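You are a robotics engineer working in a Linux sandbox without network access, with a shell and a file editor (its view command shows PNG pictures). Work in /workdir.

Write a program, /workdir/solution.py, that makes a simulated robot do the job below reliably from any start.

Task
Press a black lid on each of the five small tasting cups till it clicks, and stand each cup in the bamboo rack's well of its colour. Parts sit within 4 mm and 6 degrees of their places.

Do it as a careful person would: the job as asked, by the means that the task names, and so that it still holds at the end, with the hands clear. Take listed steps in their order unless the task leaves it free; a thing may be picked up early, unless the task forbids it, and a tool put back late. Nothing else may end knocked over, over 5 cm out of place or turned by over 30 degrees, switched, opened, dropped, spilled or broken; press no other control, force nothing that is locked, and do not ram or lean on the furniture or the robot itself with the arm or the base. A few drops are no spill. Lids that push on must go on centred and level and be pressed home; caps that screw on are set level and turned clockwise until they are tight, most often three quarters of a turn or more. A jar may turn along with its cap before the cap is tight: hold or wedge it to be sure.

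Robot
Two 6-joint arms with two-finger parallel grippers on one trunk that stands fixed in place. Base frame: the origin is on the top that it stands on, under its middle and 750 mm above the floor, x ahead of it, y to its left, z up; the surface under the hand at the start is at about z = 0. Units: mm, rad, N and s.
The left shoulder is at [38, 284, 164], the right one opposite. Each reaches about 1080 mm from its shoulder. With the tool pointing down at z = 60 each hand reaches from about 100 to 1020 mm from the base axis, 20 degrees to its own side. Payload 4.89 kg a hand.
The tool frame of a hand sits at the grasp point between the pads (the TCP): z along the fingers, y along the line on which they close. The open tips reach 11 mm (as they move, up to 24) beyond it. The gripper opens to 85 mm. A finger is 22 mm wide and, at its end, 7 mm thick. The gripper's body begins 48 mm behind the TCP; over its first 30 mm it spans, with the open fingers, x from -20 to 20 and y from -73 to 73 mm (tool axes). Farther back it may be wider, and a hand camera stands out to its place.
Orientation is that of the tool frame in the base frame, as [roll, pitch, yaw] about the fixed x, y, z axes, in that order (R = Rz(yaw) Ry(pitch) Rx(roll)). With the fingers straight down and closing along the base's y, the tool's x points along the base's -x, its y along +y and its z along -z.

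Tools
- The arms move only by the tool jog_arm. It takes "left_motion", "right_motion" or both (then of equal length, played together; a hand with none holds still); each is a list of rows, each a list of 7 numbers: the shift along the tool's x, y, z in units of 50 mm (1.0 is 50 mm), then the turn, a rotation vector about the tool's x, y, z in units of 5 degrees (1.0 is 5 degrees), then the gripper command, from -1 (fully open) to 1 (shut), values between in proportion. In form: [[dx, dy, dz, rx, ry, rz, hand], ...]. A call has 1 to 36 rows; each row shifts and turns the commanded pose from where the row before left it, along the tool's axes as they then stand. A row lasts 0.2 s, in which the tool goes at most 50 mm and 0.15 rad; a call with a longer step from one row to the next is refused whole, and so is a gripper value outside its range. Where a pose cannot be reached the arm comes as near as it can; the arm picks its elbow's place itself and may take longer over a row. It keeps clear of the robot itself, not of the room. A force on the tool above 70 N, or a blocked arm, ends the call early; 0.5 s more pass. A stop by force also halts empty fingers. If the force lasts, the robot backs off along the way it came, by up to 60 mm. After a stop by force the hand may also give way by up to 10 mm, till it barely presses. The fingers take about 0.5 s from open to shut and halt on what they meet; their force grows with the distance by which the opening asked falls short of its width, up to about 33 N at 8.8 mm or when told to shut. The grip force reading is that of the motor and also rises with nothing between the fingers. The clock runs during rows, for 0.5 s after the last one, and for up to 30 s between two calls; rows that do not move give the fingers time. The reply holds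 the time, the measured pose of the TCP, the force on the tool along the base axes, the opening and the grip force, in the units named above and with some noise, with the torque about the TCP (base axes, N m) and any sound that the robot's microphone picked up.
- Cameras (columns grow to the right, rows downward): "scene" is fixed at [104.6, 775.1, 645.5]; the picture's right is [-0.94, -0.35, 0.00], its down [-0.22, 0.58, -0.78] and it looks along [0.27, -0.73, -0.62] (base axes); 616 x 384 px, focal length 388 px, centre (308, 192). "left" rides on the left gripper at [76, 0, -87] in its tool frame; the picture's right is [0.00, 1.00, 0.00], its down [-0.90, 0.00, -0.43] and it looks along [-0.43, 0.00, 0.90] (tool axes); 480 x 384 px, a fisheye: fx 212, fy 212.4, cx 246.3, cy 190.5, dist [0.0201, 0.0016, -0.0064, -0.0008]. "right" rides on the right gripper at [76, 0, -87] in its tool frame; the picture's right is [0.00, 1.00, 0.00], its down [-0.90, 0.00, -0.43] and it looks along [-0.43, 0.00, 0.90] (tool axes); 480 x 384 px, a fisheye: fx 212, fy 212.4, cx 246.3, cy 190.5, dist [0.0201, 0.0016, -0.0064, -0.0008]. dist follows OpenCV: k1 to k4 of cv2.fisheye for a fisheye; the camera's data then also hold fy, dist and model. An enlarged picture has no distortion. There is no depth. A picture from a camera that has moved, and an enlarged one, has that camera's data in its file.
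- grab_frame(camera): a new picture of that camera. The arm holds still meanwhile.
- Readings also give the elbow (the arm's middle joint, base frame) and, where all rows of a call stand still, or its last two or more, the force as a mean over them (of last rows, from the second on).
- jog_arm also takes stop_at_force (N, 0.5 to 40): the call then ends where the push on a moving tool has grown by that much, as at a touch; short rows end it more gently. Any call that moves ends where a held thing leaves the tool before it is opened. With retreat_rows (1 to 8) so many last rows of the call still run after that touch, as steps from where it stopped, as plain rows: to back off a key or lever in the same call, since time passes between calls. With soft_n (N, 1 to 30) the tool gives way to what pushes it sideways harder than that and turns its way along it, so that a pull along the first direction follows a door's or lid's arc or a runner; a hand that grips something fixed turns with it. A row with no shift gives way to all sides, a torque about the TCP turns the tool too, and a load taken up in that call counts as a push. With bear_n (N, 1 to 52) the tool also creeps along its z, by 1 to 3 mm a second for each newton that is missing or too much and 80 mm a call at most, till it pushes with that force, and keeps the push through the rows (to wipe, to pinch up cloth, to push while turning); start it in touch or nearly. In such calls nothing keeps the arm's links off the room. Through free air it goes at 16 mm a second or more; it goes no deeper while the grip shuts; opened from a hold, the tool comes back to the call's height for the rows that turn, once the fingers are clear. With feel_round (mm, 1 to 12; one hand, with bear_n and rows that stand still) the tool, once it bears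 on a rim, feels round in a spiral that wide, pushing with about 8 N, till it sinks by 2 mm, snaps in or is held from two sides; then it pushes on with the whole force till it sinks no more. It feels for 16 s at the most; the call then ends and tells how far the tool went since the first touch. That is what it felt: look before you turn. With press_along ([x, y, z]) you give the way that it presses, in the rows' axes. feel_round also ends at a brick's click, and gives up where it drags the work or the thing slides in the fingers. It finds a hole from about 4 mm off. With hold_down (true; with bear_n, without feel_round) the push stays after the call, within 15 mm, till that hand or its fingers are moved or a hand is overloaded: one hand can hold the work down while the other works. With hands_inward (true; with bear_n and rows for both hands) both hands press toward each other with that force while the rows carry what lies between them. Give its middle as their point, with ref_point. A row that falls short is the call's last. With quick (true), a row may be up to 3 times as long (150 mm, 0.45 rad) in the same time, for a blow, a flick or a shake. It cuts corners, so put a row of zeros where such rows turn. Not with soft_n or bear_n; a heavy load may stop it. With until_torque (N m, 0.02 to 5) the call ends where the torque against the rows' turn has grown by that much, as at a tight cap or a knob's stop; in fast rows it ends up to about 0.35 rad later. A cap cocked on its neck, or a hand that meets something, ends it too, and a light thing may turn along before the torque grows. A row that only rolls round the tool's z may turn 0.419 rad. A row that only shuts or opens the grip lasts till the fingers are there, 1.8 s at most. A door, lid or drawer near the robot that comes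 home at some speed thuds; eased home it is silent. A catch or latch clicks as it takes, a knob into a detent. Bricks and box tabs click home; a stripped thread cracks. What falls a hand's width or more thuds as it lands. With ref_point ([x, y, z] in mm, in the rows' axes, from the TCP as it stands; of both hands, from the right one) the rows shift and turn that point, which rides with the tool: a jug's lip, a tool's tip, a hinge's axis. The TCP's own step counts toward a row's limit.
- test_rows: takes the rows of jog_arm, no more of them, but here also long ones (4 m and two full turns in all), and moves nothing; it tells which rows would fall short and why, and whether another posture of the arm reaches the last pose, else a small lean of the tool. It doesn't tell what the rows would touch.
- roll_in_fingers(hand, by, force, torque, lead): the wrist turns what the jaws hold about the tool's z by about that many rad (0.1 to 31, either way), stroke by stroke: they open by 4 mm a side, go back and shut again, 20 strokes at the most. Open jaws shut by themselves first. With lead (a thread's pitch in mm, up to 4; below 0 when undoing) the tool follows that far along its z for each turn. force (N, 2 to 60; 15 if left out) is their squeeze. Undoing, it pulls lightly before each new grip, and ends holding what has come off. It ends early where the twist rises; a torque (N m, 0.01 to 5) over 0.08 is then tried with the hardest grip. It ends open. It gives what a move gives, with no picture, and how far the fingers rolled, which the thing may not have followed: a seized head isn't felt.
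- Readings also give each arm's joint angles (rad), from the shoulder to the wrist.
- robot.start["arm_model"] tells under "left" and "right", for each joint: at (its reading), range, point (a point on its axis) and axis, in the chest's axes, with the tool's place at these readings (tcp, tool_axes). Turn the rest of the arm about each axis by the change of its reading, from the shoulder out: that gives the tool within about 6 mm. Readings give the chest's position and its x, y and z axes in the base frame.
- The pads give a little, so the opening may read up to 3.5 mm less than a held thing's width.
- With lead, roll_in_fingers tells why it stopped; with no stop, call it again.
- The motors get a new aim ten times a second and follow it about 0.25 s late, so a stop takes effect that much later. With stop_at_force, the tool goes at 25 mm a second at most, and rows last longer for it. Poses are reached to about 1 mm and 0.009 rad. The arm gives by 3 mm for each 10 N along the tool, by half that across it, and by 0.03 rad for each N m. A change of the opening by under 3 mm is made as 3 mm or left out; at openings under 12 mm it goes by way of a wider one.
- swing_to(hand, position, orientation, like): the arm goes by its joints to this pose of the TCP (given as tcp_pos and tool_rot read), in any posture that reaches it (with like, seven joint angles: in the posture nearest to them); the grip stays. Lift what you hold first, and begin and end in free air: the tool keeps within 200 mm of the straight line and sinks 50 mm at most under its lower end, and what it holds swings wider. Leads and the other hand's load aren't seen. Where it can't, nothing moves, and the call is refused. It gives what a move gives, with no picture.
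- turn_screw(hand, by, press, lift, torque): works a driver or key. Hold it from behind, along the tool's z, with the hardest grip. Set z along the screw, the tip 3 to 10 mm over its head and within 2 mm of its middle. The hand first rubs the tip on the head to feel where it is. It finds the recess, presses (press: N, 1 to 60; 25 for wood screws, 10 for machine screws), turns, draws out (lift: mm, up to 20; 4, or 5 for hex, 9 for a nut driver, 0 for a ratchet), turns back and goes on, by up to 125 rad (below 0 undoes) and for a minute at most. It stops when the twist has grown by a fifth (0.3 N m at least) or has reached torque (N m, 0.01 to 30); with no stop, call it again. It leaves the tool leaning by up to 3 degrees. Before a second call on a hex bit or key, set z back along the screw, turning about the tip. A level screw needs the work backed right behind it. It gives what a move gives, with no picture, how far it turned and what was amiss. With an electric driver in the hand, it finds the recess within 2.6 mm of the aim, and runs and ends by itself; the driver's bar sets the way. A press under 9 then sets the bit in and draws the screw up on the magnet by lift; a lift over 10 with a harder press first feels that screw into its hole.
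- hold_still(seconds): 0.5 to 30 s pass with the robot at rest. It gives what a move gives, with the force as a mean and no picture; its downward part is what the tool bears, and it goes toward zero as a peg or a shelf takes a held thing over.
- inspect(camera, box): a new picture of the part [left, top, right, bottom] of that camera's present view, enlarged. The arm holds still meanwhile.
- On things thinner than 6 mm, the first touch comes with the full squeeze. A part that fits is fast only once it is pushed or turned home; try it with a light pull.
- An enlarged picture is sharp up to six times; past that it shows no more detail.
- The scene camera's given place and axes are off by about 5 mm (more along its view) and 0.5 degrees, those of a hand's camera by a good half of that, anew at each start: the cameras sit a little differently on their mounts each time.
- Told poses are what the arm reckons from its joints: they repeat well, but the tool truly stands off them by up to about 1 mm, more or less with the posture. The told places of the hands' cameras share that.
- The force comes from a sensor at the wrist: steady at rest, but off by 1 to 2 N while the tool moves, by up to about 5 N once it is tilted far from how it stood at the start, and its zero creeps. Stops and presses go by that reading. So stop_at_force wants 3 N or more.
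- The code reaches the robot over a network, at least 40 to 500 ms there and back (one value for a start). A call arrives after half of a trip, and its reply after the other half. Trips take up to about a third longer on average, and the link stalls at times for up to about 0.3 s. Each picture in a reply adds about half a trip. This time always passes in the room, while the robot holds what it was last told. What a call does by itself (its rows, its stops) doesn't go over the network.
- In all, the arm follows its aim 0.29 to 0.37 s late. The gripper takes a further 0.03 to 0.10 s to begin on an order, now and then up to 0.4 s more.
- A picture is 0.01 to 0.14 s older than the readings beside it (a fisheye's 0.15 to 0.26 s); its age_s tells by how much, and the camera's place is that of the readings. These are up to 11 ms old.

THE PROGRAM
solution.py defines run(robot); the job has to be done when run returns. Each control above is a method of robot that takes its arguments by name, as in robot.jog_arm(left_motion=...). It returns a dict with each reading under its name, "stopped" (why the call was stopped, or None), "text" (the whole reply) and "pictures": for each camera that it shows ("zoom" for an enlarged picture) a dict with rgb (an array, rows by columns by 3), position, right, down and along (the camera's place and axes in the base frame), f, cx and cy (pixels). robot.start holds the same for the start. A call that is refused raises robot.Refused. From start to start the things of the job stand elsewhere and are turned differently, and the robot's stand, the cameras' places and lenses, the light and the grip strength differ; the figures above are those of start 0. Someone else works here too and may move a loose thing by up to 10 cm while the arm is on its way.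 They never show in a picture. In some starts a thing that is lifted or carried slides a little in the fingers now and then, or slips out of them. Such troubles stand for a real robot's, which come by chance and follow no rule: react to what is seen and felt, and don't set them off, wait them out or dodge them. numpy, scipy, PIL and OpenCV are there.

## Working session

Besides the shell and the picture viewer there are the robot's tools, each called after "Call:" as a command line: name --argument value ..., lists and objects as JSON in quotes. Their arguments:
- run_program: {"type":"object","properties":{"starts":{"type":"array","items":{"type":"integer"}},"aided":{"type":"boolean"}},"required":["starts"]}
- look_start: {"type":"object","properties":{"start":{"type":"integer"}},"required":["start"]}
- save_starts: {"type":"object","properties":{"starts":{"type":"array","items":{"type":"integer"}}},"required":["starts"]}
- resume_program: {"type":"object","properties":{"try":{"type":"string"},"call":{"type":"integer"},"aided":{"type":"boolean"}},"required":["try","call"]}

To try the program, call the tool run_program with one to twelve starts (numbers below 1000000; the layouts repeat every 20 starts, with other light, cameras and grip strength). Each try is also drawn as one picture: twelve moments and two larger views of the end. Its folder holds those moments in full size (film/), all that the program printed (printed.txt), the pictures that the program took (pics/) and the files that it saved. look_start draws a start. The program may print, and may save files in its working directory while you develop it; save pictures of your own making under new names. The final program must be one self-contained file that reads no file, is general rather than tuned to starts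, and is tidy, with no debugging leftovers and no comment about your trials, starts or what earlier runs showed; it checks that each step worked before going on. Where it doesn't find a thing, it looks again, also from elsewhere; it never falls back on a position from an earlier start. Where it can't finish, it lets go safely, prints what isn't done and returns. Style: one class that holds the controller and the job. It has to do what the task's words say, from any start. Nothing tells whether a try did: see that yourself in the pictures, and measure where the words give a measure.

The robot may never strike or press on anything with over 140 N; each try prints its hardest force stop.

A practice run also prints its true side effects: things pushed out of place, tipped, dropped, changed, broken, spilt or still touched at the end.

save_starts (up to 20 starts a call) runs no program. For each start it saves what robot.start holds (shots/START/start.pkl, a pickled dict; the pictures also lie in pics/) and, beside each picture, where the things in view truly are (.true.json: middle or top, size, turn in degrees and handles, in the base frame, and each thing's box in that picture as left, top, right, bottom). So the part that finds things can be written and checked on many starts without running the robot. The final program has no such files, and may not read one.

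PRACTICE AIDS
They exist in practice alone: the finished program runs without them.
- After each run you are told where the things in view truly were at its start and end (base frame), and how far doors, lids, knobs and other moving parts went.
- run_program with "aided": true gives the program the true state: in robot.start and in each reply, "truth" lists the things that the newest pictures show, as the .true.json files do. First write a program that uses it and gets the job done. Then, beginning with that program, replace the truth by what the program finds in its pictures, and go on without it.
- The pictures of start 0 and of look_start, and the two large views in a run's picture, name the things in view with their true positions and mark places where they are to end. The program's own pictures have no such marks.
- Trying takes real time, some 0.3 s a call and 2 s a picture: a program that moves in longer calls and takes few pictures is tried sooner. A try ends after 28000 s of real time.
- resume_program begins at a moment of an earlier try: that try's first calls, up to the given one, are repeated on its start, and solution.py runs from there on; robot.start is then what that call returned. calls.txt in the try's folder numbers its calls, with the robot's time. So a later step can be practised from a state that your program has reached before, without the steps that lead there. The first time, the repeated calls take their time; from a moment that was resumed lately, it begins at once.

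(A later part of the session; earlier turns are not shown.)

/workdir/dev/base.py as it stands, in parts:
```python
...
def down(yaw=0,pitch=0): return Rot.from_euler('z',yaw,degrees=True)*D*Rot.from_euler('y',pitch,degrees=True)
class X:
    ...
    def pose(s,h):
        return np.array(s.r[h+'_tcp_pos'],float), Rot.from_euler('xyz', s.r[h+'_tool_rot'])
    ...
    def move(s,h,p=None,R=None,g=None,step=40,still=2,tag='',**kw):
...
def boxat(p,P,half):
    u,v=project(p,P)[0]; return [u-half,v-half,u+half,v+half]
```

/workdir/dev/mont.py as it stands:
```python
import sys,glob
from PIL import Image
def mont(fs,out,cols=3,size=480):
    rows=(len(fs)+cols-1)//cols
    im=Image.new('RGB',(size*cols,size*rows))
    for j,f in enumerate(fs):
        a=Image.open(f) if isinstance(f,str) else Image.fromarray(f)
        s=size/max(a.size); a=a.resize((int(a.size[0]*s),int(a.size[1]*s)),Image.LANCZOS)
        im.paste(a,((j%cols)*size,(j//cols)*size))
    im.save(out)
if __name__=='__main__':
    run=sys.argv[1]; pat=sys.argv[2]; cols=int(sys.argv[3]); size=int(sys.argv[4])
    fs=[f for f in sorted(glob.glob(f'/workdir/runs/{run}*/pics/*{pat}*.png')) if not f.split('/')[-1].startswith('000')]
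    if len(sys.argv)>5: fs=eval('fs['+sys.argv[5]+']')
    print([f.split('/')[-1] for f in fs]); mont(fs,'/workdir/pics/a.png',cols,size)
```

Call:
run_program --starts '[0]' --aided true

```text
start 0: the program ran to its end; ended at 46 s after 216 calls; force stops 0; side effects: none; picture: runs/007_start0/film.png
truly, at the start (base frame, mm): green tasting cup middle [235.0, -179.0, 44.0], turned 112.0 degrees; yellow tasting cup middle [523.0, -240.0, 32.0], turned 89.0 degrees; red tasting cup middle [272.0, 266.0, 44.0], turned -172.0 degrees; blue tasting cup middle [180.0, 217.0, 44.0], turned -84.0 degrees; purple tasting cup middle [289.0, 31.0, 44.0], turned -109.0 degrees; small sip lid middle [358.0, 294.0, 20.0], turned -90.0 degrees; small sip lid middle [426.0, 329.0, 20.0], turned -145.0 degrees; small sip lid middle [248.0, -290.0, 20.0], turned 177.0 degrees; small sip lid middle [361.0, -318.0, 20.0], turned 133.0 degrees; small sip lid middle [206.0, 379.0, 20.0], turned -121.0 degrees; cup lid middle [745.0, -265.0, 153.0], turned 31.0 degrees; sip flap middle [760.0, -288.0, 162.0], turned to 0.0 degrees (shut 0.0, open 184.0); sip flap middle [802.0, -110.0, 162.0], turned to 0.0 degrees (shut 0.0, open 184.0); cup lid middle [798.0, -82.0, 153.0], turned 7.0 degrees; paper cup middle [745.0, -265.0, 75.0], turned 31.0 degrees; tasting flight leaflet middle [622.0, 32.0, 133.0], turned -92.0 degrees
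truly, at the end (base frame, mm): green tasting cup middle [235.0, -179.0, 44.0], turned 112.0 degrees; yellow tasting cup middle [523.0, -240.0, 32.0], turned 89.0 degrees; red tasting cup middle [272.0, 266.0, 44.0], turned -172.0 degrees; blue tasting cup middle [180.0, 217.0, 44.0], turned -84.0 degrees; purple tasting cup middle [289.0, 31.0, 44.0], turned -109.0 degrees; small sip lid middle [358.0, 294.0, 20.0], turned -90.0 degrees; small sip lid middle [426.0, 329.0, 20.0], turned -145.0 degrees; small sip lid middle [248.0, -290.0, 20.0], turned 177.0 degrees; small sip lid middle [361.0, -318.0, 20.0], turned 133.0 degrees; small sip lid middle [206.0, 379.0, 20.0], turned -121.0 degrees; cup lid middle [763.0, 394.0, 153.0], turned 15.0 degrees; sip flap middle [771.0, 368.0, 162.0], turned to 0.0 degrees (shut 0.0, open 184.0); sip flap middle [760.0, -288.0, 162.0], turned to 0.0 degrees (shut 0.0, open 184.0); cup lid middle [745.0, -265.0, 153.0], turned 31.0 degrees; water jug middle [515.0, -610.0, 95.0], turned -90.0 degrees; paper cup middle [763.0, 394.0, 75.0], turned 15.0 degrees
truly, parts that move: sip flap turns from 0 (shut) to 184 (open) degrees: 0 at the start, 0 to 0 on the way, 0 at the end; sip flap turns from 0 (shut) to 184 (open) degrees: 0 at the start, 0 to 0 on the way, 0 at the end; sip flap turns from 0 (shut) to 184 (open) degrees: 0 at the start, 0 to 0 on the way, 0 at the end; sip flap turns from 0 (shut) to 184 (open) degrees: 0 at the start, 0 to 0 on the way, 0 at the end; sip flap turns from 0 (shut) to 184 (open) degrees: 0 at the start, 0 to 0 on the way, 0 at the end
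all short: row 2, 3 (row 2: the arm would meet the other arm; short by 7.0 mm and 0.0 rad; no clear posture reaches the last pose from here; it does with the tool turned by [0.0, 0.524, 0.0] rad about the base axes)
     0 right hand would fall short: row 2, 3 (row 2: the arm would meet the other arm; short by 66.0 mm and 0.0 rad; no clear posture reaches the last pose from here)
     -45 right hand would fall short: row 2, 3 (row 2: the arm would meet the other arm; short by 45.0 mm and 0.0 rad; no clear posture reaches the last pose from here; it does with the tool turned by [0.0, 0.524, 0.0] rad about the base axes)
     -90 right hand would fall short: row 2, 3 (row 2: the arm would meet the other arm; short by 87.0 mm and 0.0 rad; no clear posture reaches the last pose from here)
     -135 right hand would fall short: row 2, 3 (row 2: joint 6 at its end (1 is at the shoulder); short by 360.0 mm and 0.017 rad; no clear posture reaches the last pose from here; it does with the tool turned by [0.367, 0.367, 0.0] rad about the base axes)
right (247, 371)
     135 every row is in reach
     90 every row is in reach
     45 right hand would fall short: row 3 (row 3: the arm would meet the other arm; short by 52.0 mm and 0.0 rad; no clear posture reaches the last pose from here; it does with the tool turned by [0.0, 0.262, 0.0] rad about the base axes)
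     0 every row is in reach
     -45 every row is in reach
     -90 every row is in reach
     -135 right hand would fall short: row 2, 3 (row 2: joint 6 at its end (1 is at the shoulder); short by 381.0 mm and 0.017 rad; another posture of the arm reaches the last pose)
right (284, 316)
     135 every row is in reach
     90 every row is in reach
     45 every row is in reach
     0 every row is in reach
     -45 every row is in reach
     -90 every row is in reach
     -135 right hand would fall short: row 2, 3 (row 2: joint 6 at its end (1 is at the shoulder); short by 315.0 mm and 0.017 rad; another posture of the arm reaches the last pose)
right (467, 178)
     135 every row is in reach
     90 every row is in reach
     45 every row is in reach
     0 every row is in reach
     -45 every row is in reach
     -90 every row is in reach
     -135 right hand would fall short: row 2, 3 (row 2: joint 6 at its end (1 is at the shoulder); short by 76.0 mm and 0.017 rad; another posture of the arm reaches the last pose)
 46.3 [519.6, -399.6, 379.4] err [-0.4  0.4 -0.6] [1 0 1] F [-0.8, 0.6, -0.2] op 85.1 0.0
```

```bash
cd /workdir; python3 - <<'EOF'
import re
L=open('runs/007_start0/printed.txt').read().split('\n')
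for l in L:
    if l.startswith('dict_keys'): print(l)
    if l.startswith(('left (','right (')): print(); print(l.ljust(20),end='')
    elif l.startswith('     '):
        y=l.split()[0]
        if 'every row' in l: s='ok'
        else:
            m=re.search(r'\(row (\d): (.*?); short by ([\d.]+)',l); s=m.group(2).replace('the arm would meet ','').replace(' at its end (1 is at the shoulder)','')[:11]+':'+m.group(3)[:-2]
        print(f'{y}={s}'.ljust(21),end='')
EOF
```

```text
dict_keys(['stopped', 'text', 'left hand would fall short', 'truth', 'pictures'])

left (206, 379)     -135=joint 6:11      -90=the robot's:41   -45=the robot's:42   0=the robot's:27     45=the robot's:11    90=the robot's:41    135=the robot's:42   
left (195, 323)     -135=the robot's:8   -90=the robot's:25   -45=the robot's:21   0=the robot's:166    45=the robot's:8     90=the robot's:25    135=the robot's:21   
left (247, 371)     -135=the robot's:78  -90=the robot's:140  -45=the robot's:162  0=the robot's:102    45=the robot's:115   90=the robot's:140   135=the robot's:162  
left (226, 278)     -135=the robot's:26  -90=the robot's:26   -45=the robot's:26   0=the robot's:70     45=the robot's:26    90=the robot's:26    135=the robot's:26   
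left (179, 237)     -135=the robot's:26  -90=the robot's:26   -45=the robot's:39   0=the robot's:64     45=the robot's:26    90=the robot's:26    135=the robot's:26   
left (225, 200)     -135=ok              -90=ok               -45=ok               0=ok                 45=ok                90=ok                135=ok               
left (133, 0)       -135=ok              -90=ok               -45=ok               0=ok                 45=ok                90=ok                135=joint 6:151      
left (180, 0)       -135=ok              -90=ok               -45=ok               0=ok                 45=ok                90=ok                135=joint 6:118      
left (533, -370)    -135=the other a:90  -90=the other a:90   -45=the other a:90   0=the other a:90     45=the other a:90    90=the other a:90    135=joint 6:262      
left (363, -358)    -135=ok              -90=ok               -45=ok               0=ok                 45=ok                90=ok                135=joint 6:320      
left (206, -379)    -135=the other a:46  -90=the other a:75   -45=the other a:144  0=the other a:125    45=the other a:45    90=the other a:75    135=joint 6:407      
left (195, -323)    -135=the other a:45  -90=the other a:88   -45=the other a:9    0=the other a:66     45=the other a:45    90=the other a:88    135=joint 6:360      
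left (247, -371)    -135=ok              -90=ok               -45=the other a:52   0=ok                 45=ok                90=ok                135=joint 6:381      
left (284, -316)    -135=ok              -90=ok               -45=ok               0=ok                 45=ok                90=ok                135=joint 6:317      
left (467, -178)    -135=ok              -90=ok               -45=ok               0=ok                 45=ok                90=ok                135=joint 6:76       
right (206, -379)   135=joint 6:11       90=the robot's:42    45=the robot's:42    0=the robot's:27     -45=the robot's:11   -90=the robot's:42   -135=the robot's:42  
right (195, -323)   135=the robot's:8    90=the robot's:25    45=the robot's:21    0=the robot's:168    -45=the robot's:8    -90=the robot's:25   -135=the robot's:21  
right (247, -371)   135=the robot's:78   90=the robot's:140   45=the robot's:162   0=the robot's:102    -45=the robot's:115  -90=the robot's:140  -135=the robot's:162 
right (226, -278)   135=the robot's:26   90=the robot's:26    45=the robot's:26    0=the robot's:70     -45=the robot's:26   -90=the robot's:26   -135=the robot's:26  
right (179, -237)   135=the robot's:26   90=the robot's:26    45=the robot's:40    0=the robot's:64     -45=the robot's:26   -90=the robot's:26   -135=the robot's:26  
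right (225, -200)   135=ok               90=ok                45=ok                0=ok                 -45=ok               -90=ok               -135=ok              
right (133, 0)      135=ok               90=ok                45=ok                0=ok                 -45=ok               -90=ok               -135=joint 6:151     
right (180, 0)      135=ok               90=ok                45=ok                0=ok                 -45=ok               -90=ok               -135=joint 6:117     
right (533, 370)    135=the other a:90   90=the other a:90    45=the other a:90    0=the other a:90     -45=the other a:90   -90=the other a:90   -135=joint 6:262     
right (363, 358)    135=ok               90=ok                45=ok                0=ok                 -45=ok               -90=ok               -135=joint 6:320     
right (206, 379)    135=the other a:45   90=the other a:73    45=the other a:144   0=the other a:125    -45=the other a:45   -90=the other a:75   -135=joint 6:407     
right (195, 323)    135=the other a:45   90=the other a:87    45=the other a:7     0=the other a:66     -45=the other a:45   -90=the other a:87   -135=joint 6:360     
right (247, 371)    135=ok               90=ok                45=the other a:52    0=ok                 -45=ok               -90=ok               -135=joint 6:381     
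right (284, 316)    135=ok               90=ok                45=ok                0=ok                 -45=ok               -90=ok               -135=joint 6:315     
right (467, 178)    135=ok               90=ok                45=ok                0=ok                 -45=ok               -90=ok               -135=joint 6:76      
```

```bash
cd /workdir; cat dev/base.py > solution.py; cat >> solution.py <<'EOF'
import re
def rows_to(x,h,way):
    p0,R0=x.cmd[h]; rows=[]
    for p,R in way:
        p=np.array(p,float); rv=(R0.inv()*R).as_rotvec()
        rows.append([float(v) for v in list(R0.inv().apply(p-p0)/50)+list(rv/np.radians(5))+[-0.7]])
        p0,R0=p,R
    return rows
def short(t):
    if 'every row' in t: return 'ok'
    m=re.search(r'\(row (\d): (.*?); short by ([\d.]+)',t); return m.group(1)+m.group(2).replace('the arm would meet the ','')[:2]+m.group(3)[:-2]
def run(robot):
    x=X(robot)
    x.move('right',[520,-400,380],D); x.move('left',[520,400,380],D)
    f=open('out.txt','w')
    h='right'
    x.move(h,[400,-150,300],D)
    for park in ((520,300,450),(500,200,550),(450,100,600),(350,100,620),(600,200,500),(400,650,400),(100,800,400)):
        x.move('left',park,D)
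        print('park',park,x.r['left_tcp_pos'],x.r['left_joint angles'],x.r['left_elbow'],file=f)
        for pt in ((206,379),(195,323),(226,278),(179,237),(533,370),(400,300)):
            out=[]
            for yaw in (135,90,45,0,-45,-90):
                R=down(yaw)
                q=robot.test_rows(**{h+'_motion':rows_to(x,h,[([400,-150,300],R),([350,100,130],R),([*pt,130],R),([*pt,33],R)])})
                out.append(short(q['text']))
            print('  ',pt,out,file=f)
    x.move('left',[400,650,400],D)
    x.move('right',[520,-400,380],D); x.move('left',[450,250,300],D); h='left'
    for pt in ((206,379),(195,323),(247,371),(226,278),(179,237)):
        out=[]
        a=np.degrees(np.arctan2(pt[1]-420,pt[0]-60))
        for dy in (0,30):
          for yaw,t in ((a+dy,20),(a+dy,-20),(a+dy,30),(a+dy,-30),(a+180+dy,30),(a+180+dy,-30)):
            R=down(yaw,t)
            q=robot.test_rows(**{h+'_motion':rows_to(x,h,[([450,250,300],R),([pt[0]+100,pt[1],130],R),([*pt,100],R),([*pt,33],R)])})
            out.append(short(q['text']))
        print('  ',pt,round(a),out,file=f)
    print(down(0,20).apply([0,0,1]),file=f)
    f.close()
EOF
```

```text
(no output)
```

Call:
run_program --starts '[0]'

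```text
start 0: the program ran to its end; ended at 79 s after 325 calls; force stops 0; side effects: none; picture: runs/008_start0/film.png
truly, at the start (base frame, mm): green tasting cup middle [235.0, -179.0, 44.0], turned 112.0 degrees; yellow tasting cup middle [523.0, -240.0, 32.0], turned 89.0 degrees; red tasting cup middle [272.0, 266.0, 44.0], turned -172.0 degrees; blue tasting cup middle [180.0, 217.0, 44.0], turned -84.0 degrees; purple tasting cup middle [289.0, 31.0, 44.0], turned -109.0 degrees; small sip lid middle [358.0, 294.0, 20.0], turned -90.0 degrees; small sip lid middle [426.0, 329.0, 20.0], turned -145.0 degrees; small sip lid middle [248.0, -290.0, 20.0], turned 177.0 degrees; small sip lid middle [361.0, -318.0, 20.0], turned 133.0 degrees; small sip lid middle [206.0, 379.0, 20.0], turned -121.0 degrees; cup lid middle [745.0, -265.0, 153.0], turned 31.0 degrees; sip flap middle [760.0, -288.0, 162.0], turned to 0.0 degrees (shut 0.0, open 184.0); sip flap middle [802.0, -110.0, 162.0], turned to 0.0 degrees (shut 0.0, open 184.0); cup lid middle [798.0, -82.0, 153.0], turned 7.0 degrees; paper cup middle [745.0, -265.0, 75.0], turned 31.0 degrees; tasting flight leaflet middle [622.0, 32.0, 133.0], turned -92.0 degrees
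truly, at the end (base frame, mm): green tasting cup middle [235.0, -179.0, 44.0], turned 112.0 degrees; yellow tasting cup middle [523.0, -240.0, 32.0], turned 89.0 degrees; red tasting cup middle [272.0, 266.0, 44.0], turned -172.0 degrees; blue tasting cup middle [180.0, 217.0, 44.0], turned -84.0 degrees; purple tasting cup middle [289.0, 31.0, 44.0], turned -109.0 degrees; small sip lid middle [358.0, 294.0, 20.0], turned -90.0 degrees; small sip lid middle [426.0, 329.0, 20.0], turned -145.0 degrees; small sip lid middle [248.0, -290.0, 20.0], turned 177.0 degrees; small sip lid middle [361.0, -318.0, 20.0], turned 133.0 degrees; small sip lid middle [206.0, 379.0, 20.0], turned -121.0 degrees; sip flap middle [760.0, -288.0, 162.0], turned to 0.0 degrees (shut 0.0, open 184.0); cup lid middle [745.0, -265.0, 153.0], turned 31.0 degrees; tasting flight leaflet middle [622.0, 32.0, 133.0], turned -92.0 degrees; bamboo tasting rack middle [408.0, 24.0, 25.0], turned -90.0 degrees; water jug middle [515.0, -610.0, 95.0], turned -90.0 degrees; sip flap middle [771.0, 368.0, 162.0], turned to 0.0 degrees (shut 0.0, open 184.0)
truly, parts that move: sip flap turns from 0 (shut) to 184 (open) degrees: 0 at the start, 0 to 0 on the way, 0 at the end; sip flap turns from 0 (shut) to 184 (open) degrees: 0 at the start, 0 to 0 on the way, 0 at the end; sip flap turns from 0 (shut) to 184 (open) degrees: 0 at the start, 0 to 0 on the way, 0 at the end; sip flap turns from 0 (shut) to 184 (open) degrees: 0 at the start, 0 to 0 on the way, 0 at the end; sip flap turns from 0 (shut) to 184 (open) degrees: 0 at the start, 0 to 0 on the way, 0 at the end; sip flap turns from 0 (shut) to 184 (open) degrees: 0 at the start, 0 to 0 on the way, 0 at the end
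 2.6 [519.7, -399.2, 379.4] err [-0.3  0.8 -0.6] [1 0 1] F [0.1, 0.5, 0.0] op 85.1 0.1   
 4.8 [519.0, 400.1, 380.0] err [-1.   0.1  0. ] [0 0 2] F [0.0, -0.3, -0.2] op 85.1 0.1   
 7.6 [400.2, -150.2, 299.5] err [ 0.2 -0.2 -0.5] [ 1  0 -2] F [-0.1, -0.4, -0.1] op 85.1 0.0   
 9.7 [519.9, 299.8, 450.2] err [-0.1 -0.2  0.2] [0 0 0] F [0.4, 0.7, -0.2] op 85.1 0.0   
 16.9 [499.1, 200.4, 549.6] err [-0.9  0.4 -0.4] [0 0 0] F [0.3, 0.0, 0.2] op 85.1 0.0   
 24.1 [449.6, 99.7, 599.9] err [-0.4 -0.3 -0.1] [0 0 2] F [0.3, 0.1, -0.3] op 85.1 0.1   
 31.0 [349.6, 99.9, 620.0] err [-0.4 -0.1  0. ] [0 0 2] F [0.4, 0.2, 0.3] op 85.1 0.1   
 39.0 [599.5, 200.5, 500.1] err [-0.5  0.5  0.1] [0 0 0] F [-0.3, -0.3, 0.4] op 85.1 0.0   
 47.9 [398.4, 650.0, 400.2] err [-1.6  0.   0.2] [0 0 0] F [0.4, 0.0, 0.1] op 85.1 0.1   
 56.1 [99.1, 799.4, 400.1] err [-0.9 -0.6  0.1] [0 0 0] F [0.3, -0.2, 0.3] op 85.1 0.1   
 64.3 [399.2, 649.7, 400.0] err [-0.8 -0.3  0. ] [0 0 0] F [-0.4, 0.2, 0.0] op 85.1 0.1   
 67.1 [520.0, -400.3, 380.0] err [ 0.  -0.3  0. ] [1 0 1] F [-0.6, 0.4, 0.1] op 85.1 0.0   
 70.5 [448.6, 249.0, 300.0] err [-1.4 -1.   0. ] [0 0 0] F [-0.1, 0.2, 0.1] op 85.1 0.0
```

```bash
cd /workdir; cat runs/008*/out.txt | tr -d "'"
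```

```text
park (520, 300, 450) [519.9, 299.8, 450.2] [-0.03, -0.052, 0.0, 1.354, 1.304, 1.571, -0.03] [38.0, 412.1, 588.1]
   (206, 379) [ok, 3ot15, 4ot80, 3ot22, 4ot71, 3ot15]
   (195, 323) [3ot20, 3ot48, 3ot23, 3ot69, 3ot20, 3ot48]
   (226, 278) [ok, ok, ok, 3ot15, ok, ok]
   (179, 237) [3ot11, 3ot31, 3ot34, 3ot44, 3ot45, 3ot30]
   (533, 370) [3jo20, 3jo20, 3jo20, 3jo20, 3jo20, 3jo20]
   (400, 300) [ok, ok, ok, ok, ok, ok]
park (500, 200, 550) [499.1, 200.4, 549.6] [0.188, 0.089, 0.0, 0.934, 1.023, 1.571, 0.188] [96.1, 405.9, 587.1]
   (206, 379) [ok, 3ot10, 4ro18, 3ot17, 4ot62, 3ot10]
   (195, 323) [ok, ok, 4ro11, 3ot27, 4ot95, ok]
   (226, 278) [ok, ok, ok, ok, ok, ok]
   (179, 237) [ok, 3ot5, ok, 3ot23, 3ot15, 3ot5]
   (533, 370) [3jo20, 3jo20, 3jo20, 3jo20, 3jo20, 3jo20]
   (400, 300) [ok, ok, ok, ok, ok, ok]
park (450, 100, 600) [449.6, 99.7, 599.9] [0.419, 0.227, 0.0, 0.606, 0.834, 1.571, 0.421] [145.0, 375.1, 578.1]
   (206, 379) [ok, 3ot7, 4ro18, 3ot10, 4ot59, 3ot7]
   (195, 323) [ok, ok, 4ro11, ok, 4ot89, ok]
   (226, 278) [ok, ok, ok, ok, ok, ok]
   (179, 237) [ok, ok, ok, ok, ok, ok]
   (533, 370) [3jo20, 3jo20, 3jo20, 3jo20, 3jo20, 3jo20]
   (400, 300) [ok, ok, ok, ok, ok, ok]
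park (350, 100, 620) [349.6, 99.9, 620.0] [0.52, 0.07, 0.0, 0.726, 0.798, 1.571, 0.522] [83.0, 399.1, 588.1]
   (206, 379) [ok, 3ot6, 4ro18, 3ot7, 4ot58, 3ot6]
   (195, 323) [ok, ok, 4ro11, ok, 4ot85, ok]
   (226, 278) [ok, ok, ok, ok, ok, ok]
   (179, 237) [ok, ok, ok, ok, ok, ok]
   (533, 370) [3jo20, 3jo20, 3jo20, 3jo20, 3jo20, 3jo20]
   (400, 300) [ok, ok, ok, ok, ok, ok]
park (600, 200, 500) [599.5, 200.5, 500.1] [0.155, 0.269, 0.0, 0.859, 1.127, 1.571, 0.155] [170.1, 395.9, 573.8]
   (206, 379) [3ot38, 3ot38, 3ot38, 3ot38, 3ot38, 3ot38]
   (195, 323) [3ot20, 3ot20, 3ot20, 3ot52, 3ot20, 3ot20]
   (226, 278) [ok, ok, ok, 4ot86, ok, ok]
   (179, 237) [3ot10, 3ot15, 3ot11, 3ot36, 3ot33, 3ot15]
   (533, 370) [3jo20, 3jo20, 3jo20, 3jo20, 3jo20, 3jo20]
   (400, 300) [ok, ok, ok, ok, ok, ok]
park (400, 650, 400) [398.4, 650.0, 400.2] [-0.93, -0.237, 0.0, 1.641, 1.405, 1.571, -0.929] [5.9, 336.1, 577.0]
   (206, 379) [3ot154, 3ot157, 3ot172, 3ot167, 3ot198, 3ot157]
   (195, 323) [3ot117, 3ot113, 3ot134, 3ot117, 3ot160, 3ot113]
   (226, 278) [3ot64, 3ot58, 3ot80, 3ot62, 3ot104, 3ot60]
   (179, 237) [3ot62, 3ot60, 3ot78, 3ot71, 3ot104, 3ot85]
   (533, 370) [3jo20, 3jo20, 3jo20, 3jo20, 3jo20, 3jo20]
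   (400, 300) [ok, ok, ok, ok, ok, ok]
park (100, 800, 400) [99.1, 799.4, 400.1] [-1.827, -0.305, 0.0, 1.689, 1.384, 1.571, -1.827] [98.9, 298.3, 568.9]
   (206, 379) [3ot90, 3ot90, 3ot93, 3ot97, 3ot111, 3ot118]
   (195, 323) [3ot35, 3ot35, 3ot35, 3ot47, 3ot35, 3ot72]
   (226, 278) [ok, ok, ok, ok, ok, 3ot18]
   (179, 237) [ok, ok, ok, ok, ok, ok]
   (533, 370) [3jo20, 3jo20, 3jo20, 3jo20, 3jo20, 3jo20]
   (400, 300) [ok, ok, ok, ok, ok, ok]
   (206, 379) -16 [3ro4, 2ro23, ok, 2ro63, 2ro63, ok, 3ro16, 2ro11, 4ro50, 2ro44, 2jo71, 2jo98]
   (195, 323) -36 [ok, 3ro103, ok, 2ro44, 2ro44, ok, 3ro4, 2ro11, ok, 2ro41, 1jo2, 1jo1]
   (247, 371) -15 [ok, 3ro77, ok, 2ro22, 2ro22, ok, ok, 3ro75, ok, 2ro23, 2jo36, 2jo71]
   (226, 278) -41 [ok, 3ro52, ok, 3ro106, 3ro106, ok, ok, 3ro67, ok, 2ro21, 2ro21, ok]
   (179, 237) -57 [ok, 3ro61, ok, 3ro101, 3ro96, ok, ok, 3ro77, ok, 2ro32, 2ro32, ok]
[-3.42020143e-01  1.56964543e-16 -9.39692621e-01]
```

```bash
cd /workdir
cat dev/base.py > solution.py; cat >> solution.py <<'EOF'
def rows_to(x,h,way):
    p0,R0=x.cmd[h]; rows=[]
    for p,R in way:
        p=np.array(p,float); rv=(R0.inv()*R).as_rotvec()
        rows.append([float(v) for v in list(R0.inv().apply(p-p0)/50)+list(rv/np.radians(5))+[-0.7]])
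        p0,R0=p,R
    return rows
def run(robot):
    x=X(robot); x.show=lambda *a,**k:None
    rng=np.random.default_rng(int(robot.start['left_tcp_pos'][0]*10))
    def shot(h,box=None,name=''):
        if box is not None:
            d=np.array([max(0,-box[0])-max(0,box[2]-480),max(0,-box[1])-max(0,box[3]-384)]); box=np.array(box)+np.r_[d,d]
        p=x.shot(h,box,name); p['hand']=h; p['tool']={k:v for k,v in x.r.items() if k.startswith(h)}; return p
    S={'left':1,'right':-1}
    for h,s in S.items():
        p=x.pose(h)[0]; x.move(h,[p[0],p[1],380],D); x.move(h,[450,s*300,380],D)
    for h,s in S.items(): x.move(h,[370,s*230,310],D)
    seen={}
    def note():
        for t in x.last['truth']: seen[(t['name'],tuple(t['centre']))]=t
    for h,s in S.items(): shot(h,name='survey'); note()
    for h,s in S.items():
        o='right' if s>0 else 'left'
        x.move(o,[520,-s*400,380],D)
        x.move(h,[300,s*60,270],D); shot(h,name='survey'); note()
        rack=np.array([t for t in seen.values() if 'rack' in t['name']][0]['centre'])
        for dx,dy,z,yaw in ((-10,0,150,0),(20,s*60,240,0),(-20,0,190,-s*80),(-20,0,190,s*80)):
            x.move(h,[rack[0]+dx,rack[1]+dy,z],down(yaw)); p=shot(h,name='calib')
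            shot(h,boxat(p,rack+[0,yaw*-0.8,13],90),name='calibzoom')
        x.move(h,[370,s*100,200],D)
        for t in list(seen.values()):
            if not ('tasting cup' in t['name'] or 'sip lid' in t['name']): continue
            c=np.array(t['centre'])
            if (c[1]>0)!=(s>0): continue
            z=130 if 'lid' in t['name'] else 140
            for yaw in rng.uniform(-90,90,4):
                if 'every row' in robot.test_rows(**{h+'_motion':rows_to(x,h,[([c[0],c[1],z],down(yaw))])})['text']:
                    x.move(h,[c[0],c[1],z],down(yaw))
                    cam=dict(p); P,R=x.pose(h); cam['position']=P+R.apply([76,0,-87]); cam['right']=R.apply([0,1,0]); cam['down']=R.apply([-.902,0,-.431]); cam['along']=R.apply([-.431,0,.902])
                    q=shot(h,boxat(cam,c,55 if 'lid' in t['name'] else 70),name='close'); q['target']=t
                    break
        x.move(h,[370,s*200,300],D); x.move(h,[520,s*400,380],D)
    pickle.dump(x.shots,open('shots.pkl','wb'))
EOF
```

```text
(no output)
```

Call:
run_program --starts '[0,2,9,10,19,34]' --aided true

```text
start 0: the program ran to its end; ended at 98 s after 75 calls; force stops 0; side effects: none; picture: runs/009_start0/film.png
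truly, at the start (base frame, mm): green tasting cup middle [235.0, -179.0, 44.0], turned 112.0 degrees; yellow tasting cup middle [523.0, -240.0, 32.0], turned 89.0 degrees; red tasting cup middle [272.0, 266.0, 44.0], turned -172.0 degrees; blue tasting cup middle [180.0, 217.0, 44.0], turned -84.0 degrees; purple tasting cup middle [289.0, 31.0, 44.0], turned -109.0 degrees; small sip lid middle [358.0, 294.0, 20.0], turned -90.0 degrees; small sip lid middle [426.0, 329.0, 20.0], turned -145.0 degrees; small sip lid middle [248.0, -290.0, 20.0], turned 177.0 degrees; small sip lid middle [361.0, -318.0, 20.0], turned 133.0 degrees; small sip lid middle [206.0, 379.0, 20.0], turned -121.0 degrees; cup lid middle [745.0, -265.0, 153.0], turned 31.0 degrees; sip flap middle [760.0, -288.0, 162.0], turned to 0.0 degrees (shut 0.0, open 184.0); sip flap middle [802.0, -110.0, 162.0], turned to 0.0 degrees (shut 0.0, open 184.0); cup lid middle [798.0, -82.0, 153.0], turned 7.0 degrees; paper cup middle [745.0, -265.0, 75.0], turned 31.0 degrees; tasting flight leaflet middle [622.0, 32.0, 133.0], turned -92.0 degrees
truly, at the end (base frame, mm): green tasting cup middle [235.0, -179.0, 44.0], turned 112.0 degrees; yellow tasting cup middle [523.0, -240.0, 32.0], turned 89.0 degrees; red tasting cup middle [272.0, 266.0, 44.0], turned -172.0 degrees; blue tasting cup middle [180.0, 217.0, 44.0], turned -84.0 degrees; purple tasting cup middle [289.0, 31.0, 44.0], turned -109.0 degrees; small sip lid middle [358.0, 294.0, 20.0], turned -90.0 degrees; small sip lid middle [426.0, 329.0, 20.0], turned -145.0 degrees; small sip lid middle [248.0, -290.0, 20.0], turned 177.0 degrees; small sip lid middle [361.0, -318.0, 20.0], turned 133.0 degrees; small sip lid middle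 [206.0, 379.0, 20.0], turned -121.0 degrees; cup lid middle [763.0, 394.0, 153.0], turned 15.0 degrees; sip flap middle [771.0, 368.0, 162.0], turned to 0.0 degrees (shut 0.0, open 184.0); sip flap middle [760.0, -288.0, 162.0], turned to 0.0 degrees (shut 0.0, open 184.0); cup lid middle [745.0, -265.0, 153.0], turned 31.0 degrees; water jug middle [515.0, -610.0, 95.0], turned -90.0 degrees; paper cup middle [763.0, 394.0, 75.0], turned 15.0 degrees
truly, parts that move: sip flap turns from 0 (shut) to 184 (open) degrees: 0 at the start, 0 to 0 on the way, 0 at the end; sip flap turns from 0 (shut) to 184 (open) degrees: 0 at the start, 0 to 0 on the way, 0 at the end; sip flap turns from 0 (shut) to 184 (open) degrees: 0 at the start, 0 to 0 on the way, 0 at the end; sip flap turns from 0 (shut) to 184 (open) degrees: 0 at the start, 0 to 0 on the way, 0 at the end

start 2: the program ran to its end; ended at 97 s after 74 calls; force stops 0; side effects: none; picture: runs/009_start2/film.png
truly, at the start (base frame, mm): green tasting cup middle [324.0, 12.0, 44.0], turned -138.0 degrees; yellow tasting cup middle [244.0, 189.0, 44.0], turned -41.0 degrees; red tasting cup middle [244.0, 270.0, 44.0], turned 82.0 degrees; blue tasting cup middle [178.0, 3.0, 22.0], turned 118.0 degrees; purple tasting cup middle [229.0, 87.0, 44.0], turned 14.0 degrees; small sip lid middle [408.0, 294.0, 20.0], turned -90.0 degrees; small sip lid middle [529.0, 340.0, 20.0], turned -95.0 degrees; small sip lid middle [376.0, -324.0, 20.0], turned -121.0 degrees; small sip lid middle [499.0, -278.0, 20.0], turned -46.0 degrees; small sip lid middle [256.0, 364.0, 20.0], turned -16.0 degrees; cup lid middle [806.0, -291.0, 153.0], turned -12.0 degrees; tasting flight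 leaflet middle [664.0, 4.0, 133.0], turned -89.0 degrees; sip flap middle [801.0, -318.0, 162.0], turned to 0.0 degrees (shut 0.0, open 184.0); cup lid middle [849.0, -76.0, 153.0], turned -5.0 degrees; paper cup middle [806.0, -291.0, 75.0], turned -12.0 degrees; sip flap middle [828.0, 30.0, 162.0], turned to 0.0 degrees (shut 0.0, open 184.0)
truly, at the end (base frame, mm): green tasting cup middle [324.0, 12.0, 44.0], turned -138.0 degrees; yellow tasting cup middle [244.0, 189.0, 44.0], turned -41.0 degrees; red tasting cup middle [244.0, 270.0, 44.0], turned 82.0 degrees; blue tasting cup middle [178.0, 3.0, 22.0], turned 118.0 degrees; purple tasting cup middle [229.0, 87.0, 44.0], turned 14.0 degrees; small sip lid middle [408.0, 294.0, 20.0], turned -90.0 degrees; small sip lid middle [529.0, 340.0, 20.0], turned -95.0 degrees; small sip lid middle [376.0, -324.0, 20.0], turned -121.0 degrees; small sip lid middle [499.0, -278.0, 20.0], turned -46.0 degrees; small sip lid middle [256.0, 364.0, 20.0], turned -16.0 degrees; water jug middle [565.0, -610.0, 95.0], turned -90.0 degrees; sip flap middle [801.0, -318.0, 162.0], turned to 0.0 degrees (shut 0.0, open 184.0); cup lid middle [805.0, 298.0, 153.0], turned -12.0 degrees; sip flap middle [799.0, 270.0, 162.0], turned to 0.0 degrees (shut 0.0, open 184.0); cup lid middle [806.0, -291.0, 153.0], turned -12.0 degrees; sip flap middle [846.0, 408.0, 162.0], turned to 0.0 degrees (shut 0.0, open 184.0)
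truly, parts that move: sip flap turns from 0 (shut) to 184 (open) degrees: 0 at the start, 0 to 0 on the way, 0 at the end; sip flap turns from 0 (shut) to 184 (open) degrees: 0 at the start, 0 to 0 on the way, 0 at the end; sip flap turns from 0 (shut) to 184 (open) degrees: 0 at the start, 0 to 0 on the way, 0 at the end; sip flap turns from 0 (shut) to 184 (open) degrees: 0 at the start, 0 to 0 on the way, 0 at the end; sip flap turns from 0 (shut) to 184 (open) degrees: 0 at the start, 0 to 0 on the way, 0 at the end; sip flap turns from 0 (shut) to 184 (open) degrees: 0 at the start, 0 to 0 on the way, 0 at the end

start 9: the program ran to its end; ended at 118 s after 74 calls; force stops 0; side effects: none; picture: runs/009_start9/film.png
truly, at the start (base frame, mm): green tasting cup middle [283.0, -8.0, 44.0], turned 53.0 degrees; yellow tasting cup middle [268.0, -132.0, 44.0], turned -156.0 degrees; red tasting cup middle [226.0, 283.0, 44.0], turned -1.0 degrees; blue tasting cup middle [265.0, -287.0, 44.0], turned -9.0 degrees; purple tasting cup middle [275.0, 67.0, 44.0], turned -1.0 degrees; small sip lid middle [408.0, 244.0, 20.0], turned -90.0 degrees; small sip lid middle [478.0, 302.0, 20.0], turned 138.0 degrees; small sip lid middle [345.0, -278.0, 20.0], turned 22.0 degrees; small sip lid middle [413.0, -362.0, 20.0], turned -171.0 degrees; small sip lid middle [310.0, 351.0, 20.0], turned 111.0 degrees; cup lid middle [788.0, -339.0, 153.0], turned 16.0 degrees; cup lid middle [790.0, 385.0, 153.0], turned 21.0 degrees; sip flap middle [796.0, -366.0, 162.0], turned to 0.0 degrees (shut 0.0, open 184.0); sip flap middle [800.0, 359.0, 162.0], turned to 0.0 degrees (shut 0.0, open 184.0); sip flap middle [846.0, -181.0, 162.0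], turned to 0.0 degrees (shut 0.0, open 184.0); cup lid middle [845.0, -153.0, 153.0], turned 2.0 degrees
truly, at the end (base frame, mm): green tasting cup middle [283.0, -8.0, 44.0], turned 53.0 degrees; yellow tasting cup middle [268.0, -132.0, 44.0], turned -156.0 degrees; red tasting cup middle [226.0, 283.0, 44.0], turned -1.0 degrees; blue tasting cup middle [265.0, -287.0, 44.0], turned -9.0 degrees; purple tasting cup middle [275.0, 67.0, 44.0], turned -1.0 degrees; small sip lid middle [408.0, 244.0, 20.0], turned -90.0 degrees; small sip lid middle [478.0, 302.0, 20.0], turned 138.0 degrees; small sip lid middle [345.0, -278.0, 20.0], turned 22.0 degrees; small sip lid middle [413.0, -362.0, 20.0], turned -171.0 degrees; small sip lid middle [310.0, 351.0, 20.0], turned 111.0 degrees; sip flap middle [796.0, -366.0, 162.0], turned to 0.0 degrees (shut 0.0, open 184.0); cup lid middle [788.0, -339.0, 153.0], turned 16.0 degrees; water jug middle [565.0, -660.0, 95.0], turned -90.0 degrees; paper cup middle [788.0, -339.0, 75.0], turned 16.0 degrees; paper cup middle [290.0, -570.0, 75.0], turned -105.0 degrees; sip flap middle [388.0, -588.0, 18.0], turned to 0.0 degrees (shut 0.0, open 184.0)
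truly, parts that move: sip flap turns from 0 (shut) to 184 (open) degrees: 0 at the start, 0 to 0 on the way, 0 at the end; sip flap turns from 0 (shut) to 184 (open) degrees: 0 at the start, 0 to 0 on the way, 0 at the end; sip flap turns from 0 (shut) to 184 (open) degrees: 0 at the start, 0 to 0 on the way, 0 at the end; sip flap turns from 0 (shut) to 184 (open) degrees: 0 at the start, 0 to 0 on the way, 0 at the end; sip flap turns from 0 (shut) to 184 (open) degrees: 0 at the start, 0 to 0 on the way, 0 at the end

start 10: the program ran to its end; ended at 112 s after 74 calls; force stops 0; side effects: none; picture: runs/009_start10/film.png
truly, at the start (base frame, mm): green tasting cup middle [310.0, -80.0, 44.0], turned -32.0 degrees; yellow tasting cup middle [229.0, 41.0, 44.0], turned -116.0 degrees; red tasting cup middle [316.0, 86.0, 44.0], turned -19.0 degrees; blue tasting cup middle [277.0, -265.0, 44.0], turned 36.0 degrees; purple tasting cup middle [232.0, 135.0, 44.0], turned -149.0 degrees; small sip lid middle [408.0, 244.0, 20.0], turned -90.0 degrees; small sip lid middle [508.0, 318.0, 20.0], turned 158.0 degrees; small sip lid middle [260.0, -175.0, 20.0], turned -67.0 degrees; small sip lid middle [512.0, -302.0, 20.0], turned 131.0 degrees; small sip lid middle [226.0, 278.0, 20.0], turned -26.0 degrees; sip flap middle [828.0, 346.0, 162.0], turned to 0.0 degrees (shut 0.0, open 184.0); cup lid middle [831.0, 374.0, 153.0], turned -6.0 degrees; cup lid middle [839.0, 232.0, 153.0], turned 20.0 degrees; paper cup middle [831.0, 374.0, 75.0], turned -6.0 degrees; tasting flight leaflet middle [660.0, -40.0, 133.0], turned -90.0 degrees; paper cup middle [839.0, 232.0, 75.0], turned 20.0 degrees
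truly, at the end (base frame, mm): green tasting cup middle [310.0, -80.0, 44.0], turned -32.0 degrees; yellow tasting cup middle [229.0, 41.0, 44.0], turned -116.0 degrees; red tasting cup middle [316.0, 86.0, 44.0], turned -19.0 degrees; blue tasting cup middle [277.0, -265.0, 44.0], turned 36.0 degrees; purple tasting cup middle [232.0, 135.0, 44.0], turned -149.0 degrees; small sip lid middle [408.0, 244.0, 20.0], turned -90.0 degrees; small sip lid middle [508.0, 318.0, 20.0], turned 158.0 degrees; small sip lid middle [260.0, -175.0, 20.0], turned -67.0 degrees; small sip lid middle [512.0, -302.0, 20.0], turned 131.0 degrees; small sip lid middle [226.0, 278.0, 20.0], turned -26.0 degrees; sip flap middle [828.0, 346.0, 162.0], turned to 0.0 degrees (shut 0.0, open 184.0); cup lid middle [831.0, 374.0, 153.0], turned -6.0 degrees; water jug middle [565.0, -660.0, 95.0], turned -90.0 degrees; sip flap middle [847.0, -363.0, 162.0], turned to 0.0 degrees (shut 0.0, open 184.0); cup lid middle [841.0, -336.0, 153.0], turned 13.0 degrees; paper cup middle [290.0, -570.0, 75.0], turned -105.0 degrees
truly, parts that move: sip flap turns from 0 (shut) to 184 (open) degrees: 0 at the start, 0 to 0 on the way, 0 at the end; sip flap turns from 0 (shut) to 184 (open) degrees: 0 at the start, 0 to 0 on the way, 0 at the end; sip flap turns from 0 (shut) to 184 (open) degrees: 0 at the start, 0 to 0 on the way, 0 at the end; sip flap turns from 0 (shut) to 184 (open) degrees: 0 at the start, 0 to 0 on the way, 0 at the end; sip flap turns from 0 (shut) to 184 (open) degrees: 0 at the start, 0 to 0 on the way, 0 at the end; sip flap turns from 0 (shut) to 184 (open) degrees: 0 at the start, 0 to 0 on the way, 0 at the end

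start 19: the program ran to its end; ended at 95 s after 75 calls; force stops 0; side effects: none; picture: runs/009_start19/film.png
truly, at the start (base frame, mm): green tasting cup middle [283.0, -70.0, 44.0], turned -98.0 degrees; yellow tasting cup middle [133.0, -18.0, 22.0], turned -31.0 degrees; red tasting cup middle [179.0, 237.0, 44.0], turned 91.0 degrees; blue tasting cup middle [206.0, -227.0, 44.0], turned 175.0 degrees; purple tasting cup middle [187.0, 119.0, 44.0], turned -7.0 degrees; small sip lid middle [368.0, 263.0, 20.0], turned -5.0 degrees; small sip lid middle [461.0, 258.0, 20.0], turned -176.0 degrees; small sip lid middle [310.0, -268.0, 20.0], turned -171.0 degrees; small sip lid middle [433.0, -337.0, 20.0], turned 0.0 degrees; small sip lid middle [195.0, 323.0, 20.0], turned 37.0 degrees; cup lid middle [774.0, -279.0, 153.0], turned -2.0 degrees; tasting flight leaflet middle [612.0, 6.0, 133.0], turned -90.0 degrees; sip flap middle [783.0, 215.0, 162.0], turned to 0.0 degrees (shut 0.0, open 184.0); cup lid middle [797.0, -128.0, 153.0], turned 5.0 degrees; sip flap middle [773.0, -307.0, 162.0], turned to 0.0 degrees (shut 0.0, open 184.0); cup lid middle [782.0, 243.0, 153.0], turned 1.0 degrees
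truly, at the end (base frame, mm): green tasting cup middle [283.0, -70.0, 44.0], turned -98.0 degrees; yellow tasting cup middle [133.0, -18.0, 22.0], turned -31.0 degrees; red tasting cup middle [179.0, 237.0, 44.0], turned 91.0 degrees; blue tasting cup middle [206.0, -227.0, 44.0], turned 175.0 degrees; purple tasting cup middle [187.0, 119.0, 44.0], turned -7.0 degrees; small sip lid middle [368.0, 263.0, 20.0], turned -5.0 degrees; small sip lid middle [461.0, 258.0, 20.0], turned -176.0 degrees; small sip lid middle [310.0, -268.0, 20.0], turned -171.0 degrees; small sip lid middle [433.0, -337.0, 20.0], turned 0.0 degrees; small sip lid middle [195.0, 323.0, 20.0], turned 37.0 degrees; sip flap middle [758.0, 384.0, 162.0], turned to 0.0 degrees (shut 0.0, open 184.0); cup lid middle [776.0, 406.0, 153.0], turned -38.0 degrees; sip flap middle [773.0, -307.0, 162.0], turned to 0.0 degrees (shut 0.0, open 184.0); cup lid middle [774.0, -279.0, 153.0], turned -2.0 degrees; cup lid middle [782.0, 243.0, 153.0], turned 1.0 degrees; sip flap middle [783.0, 215.0, 162.0], turned to 0.0 degrees (shut 0.0, open 184.0)
truly, parts that move: sip flap turns from 0 (shut) to 184 (open) degrees: 0 at the start, 0 to 0 on the way, 0 at the end; sip flap turns from 0 (shut) to 184 (open) degrees: 0 at the start, 0 to 0 on the way, 0 at the end; sip flap turns from 0 (shut) to 184 (open) degrees: 0 at the start, 0 to 0 on the way, 0 at the end; sip flap turns from 0 (shut) to 184 (open) degrees: 0 at the start, 0 to 0 on the way, 0 at the end

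start 34: the program ran to its end; ended at 111 s after 74 calls; force stops 0; side effects: none; picture: runs/009_start34/film.png
truly, at the start (base frame, mm): green tasting cup middle [325.0, -51.0, 44.0], turned 147.0 degrees; yellow tasting cup middle [256.0, -203.0, 44.0], turned 67.0 degrees; red tasting cup middle [285.0, 164.0, 44.0], turned -86.0 degrees; blue tasting cup middle [299.0, 97.0, 44.0], turned 86.0 degrees; purple tasting cup middle [182.0, 54.0, 22.0], turned -96.0 degrees; small sip lid middle [408.0, 244.0, 20.0], turned -90.0 degrees; small sip lid middle [527.0, 316.0, 20.0], turned -24.0 degrees; small sip lid middle [225.0, -45.0, 20.0], turned -104.0 degrees; small sip lid middle [515.0, -322.0, 20.0], turned 156.0 degrees; small sip lid middle [274.0, 261.0, 20.0], turned -33.0 degrees; tasting flight leaflet middle [670.0, -15.0, 133.0], turned -89.0 degrees; sip flap middle [842.0, -167.0, 162.0], turned to 0.0 degrees (shut 0.0, open 184.0); cup lid middle [844.0, -140.0, 153.0], turned -4.0 degrees; cup lid middle [793.0, -320.0, 153.0], turned -34.0 degrees; sip flap middle [778.0, -343.0, 162.0], turned to 0.0 degrees (shut 0.0, open 184.0); sip flap middle [797.0, 365.0, 162.0], turned to 0.0 degrees (shut 0.0, open 184.0)
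truly, at the end (base frame, mm): green tasting cup middle [325.0, -51.0, 44.0], turned 147.0 degrees; yellow tasting cup middle [256.0, -203.0, 44.0], turned 67.0 degrees; red tasting cup middle [285.0, 164.0, 44.0], turned -86.0 degrees; blue tasting cup middle [299.0, 97.0, 44.0], turned 86.0 degrees; purple tasting cup middle [182.0, 54.0, 22.0], turned -96.0 degrees; small sip lid middle [408.0, 244.0, 20.0], turned -90.0 degrees; small sip lid middle [527.0, 316.0, 20.0], turned -24.0 degrees; small sip lid middle [225.0, -45.0, 20.0], turned -104.0 degrees; small sip lid middle [515.0, -322.0, 20.0], turned 156.0 degrees; small sip lid middle [274.0, 261.0, 20.0], turned -33.0 degrees; sip flap middle [778.0, -343.0, 162.0], turned to 0.0 degrees (shut 0.0, open 184.0); sip flap middle [797.0, 365.0, 162.0], turned to 0.0 degrees (shut 0.0, open 184.0); cup lid middle [793.0, -320.0, 153.0], turned -34.0 degrees; cup lid middle [812.0, 389.0, 153.0], turned -32.0 degrees; water jug middle [565.0, -660.0, 95.0], turned -90.0 degrees; paper cup middle [793.0, -320.0, 75.0], turned -34.0 degrees
truly, parts that move: sip flap turns from 0 (shut) to 184 (open) degrees: 0 at the start, 0 to 0 on the way, 0 at the end; sip flap turns from 0 (shut) to 184 (open) degrees: 0 at the start, 0 to 0 on the way, 0 at the end; sip flap turns from 0 (shut) to 184 (open) degrees: 0 at the start, 0 to 0 on the way, 0 at the end; sip flap turns from 0 (shut) to 184 (open) degrees: 0 at the start, 0 to 0 on the way, 0 at the end
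```

```bash
cd /workdir; ls runs
```

```text
002_start1
003_start1
004_start1
005_start1
006_start1
007_start0
008_start0
009_start0
009_start10
009_start19
009_start2
009_start34
009_start9
```

```bash
cd /workdir
python3 - <<'EOF'
import pickle,sys
sys.path.insert(0,'dev')
from mont import mont
ims=[]
for s in (0,9,10,19):
    S=pickle.load(open(f'runs/009_start{s}/shots.pkl','rb'))
    sv=[p['rgb'] for p in S if p['name']=='survey']
    ims+=sv[:3]
from PIL import Image
import numpy as np
im=np.vstack([np.hstack([a[:300] for a in ims[i:i+3]]) for i in range(0,12,3)])
Image.fromarray(im).save('pics/a.png')
EOF
```

```text
(no output)
```

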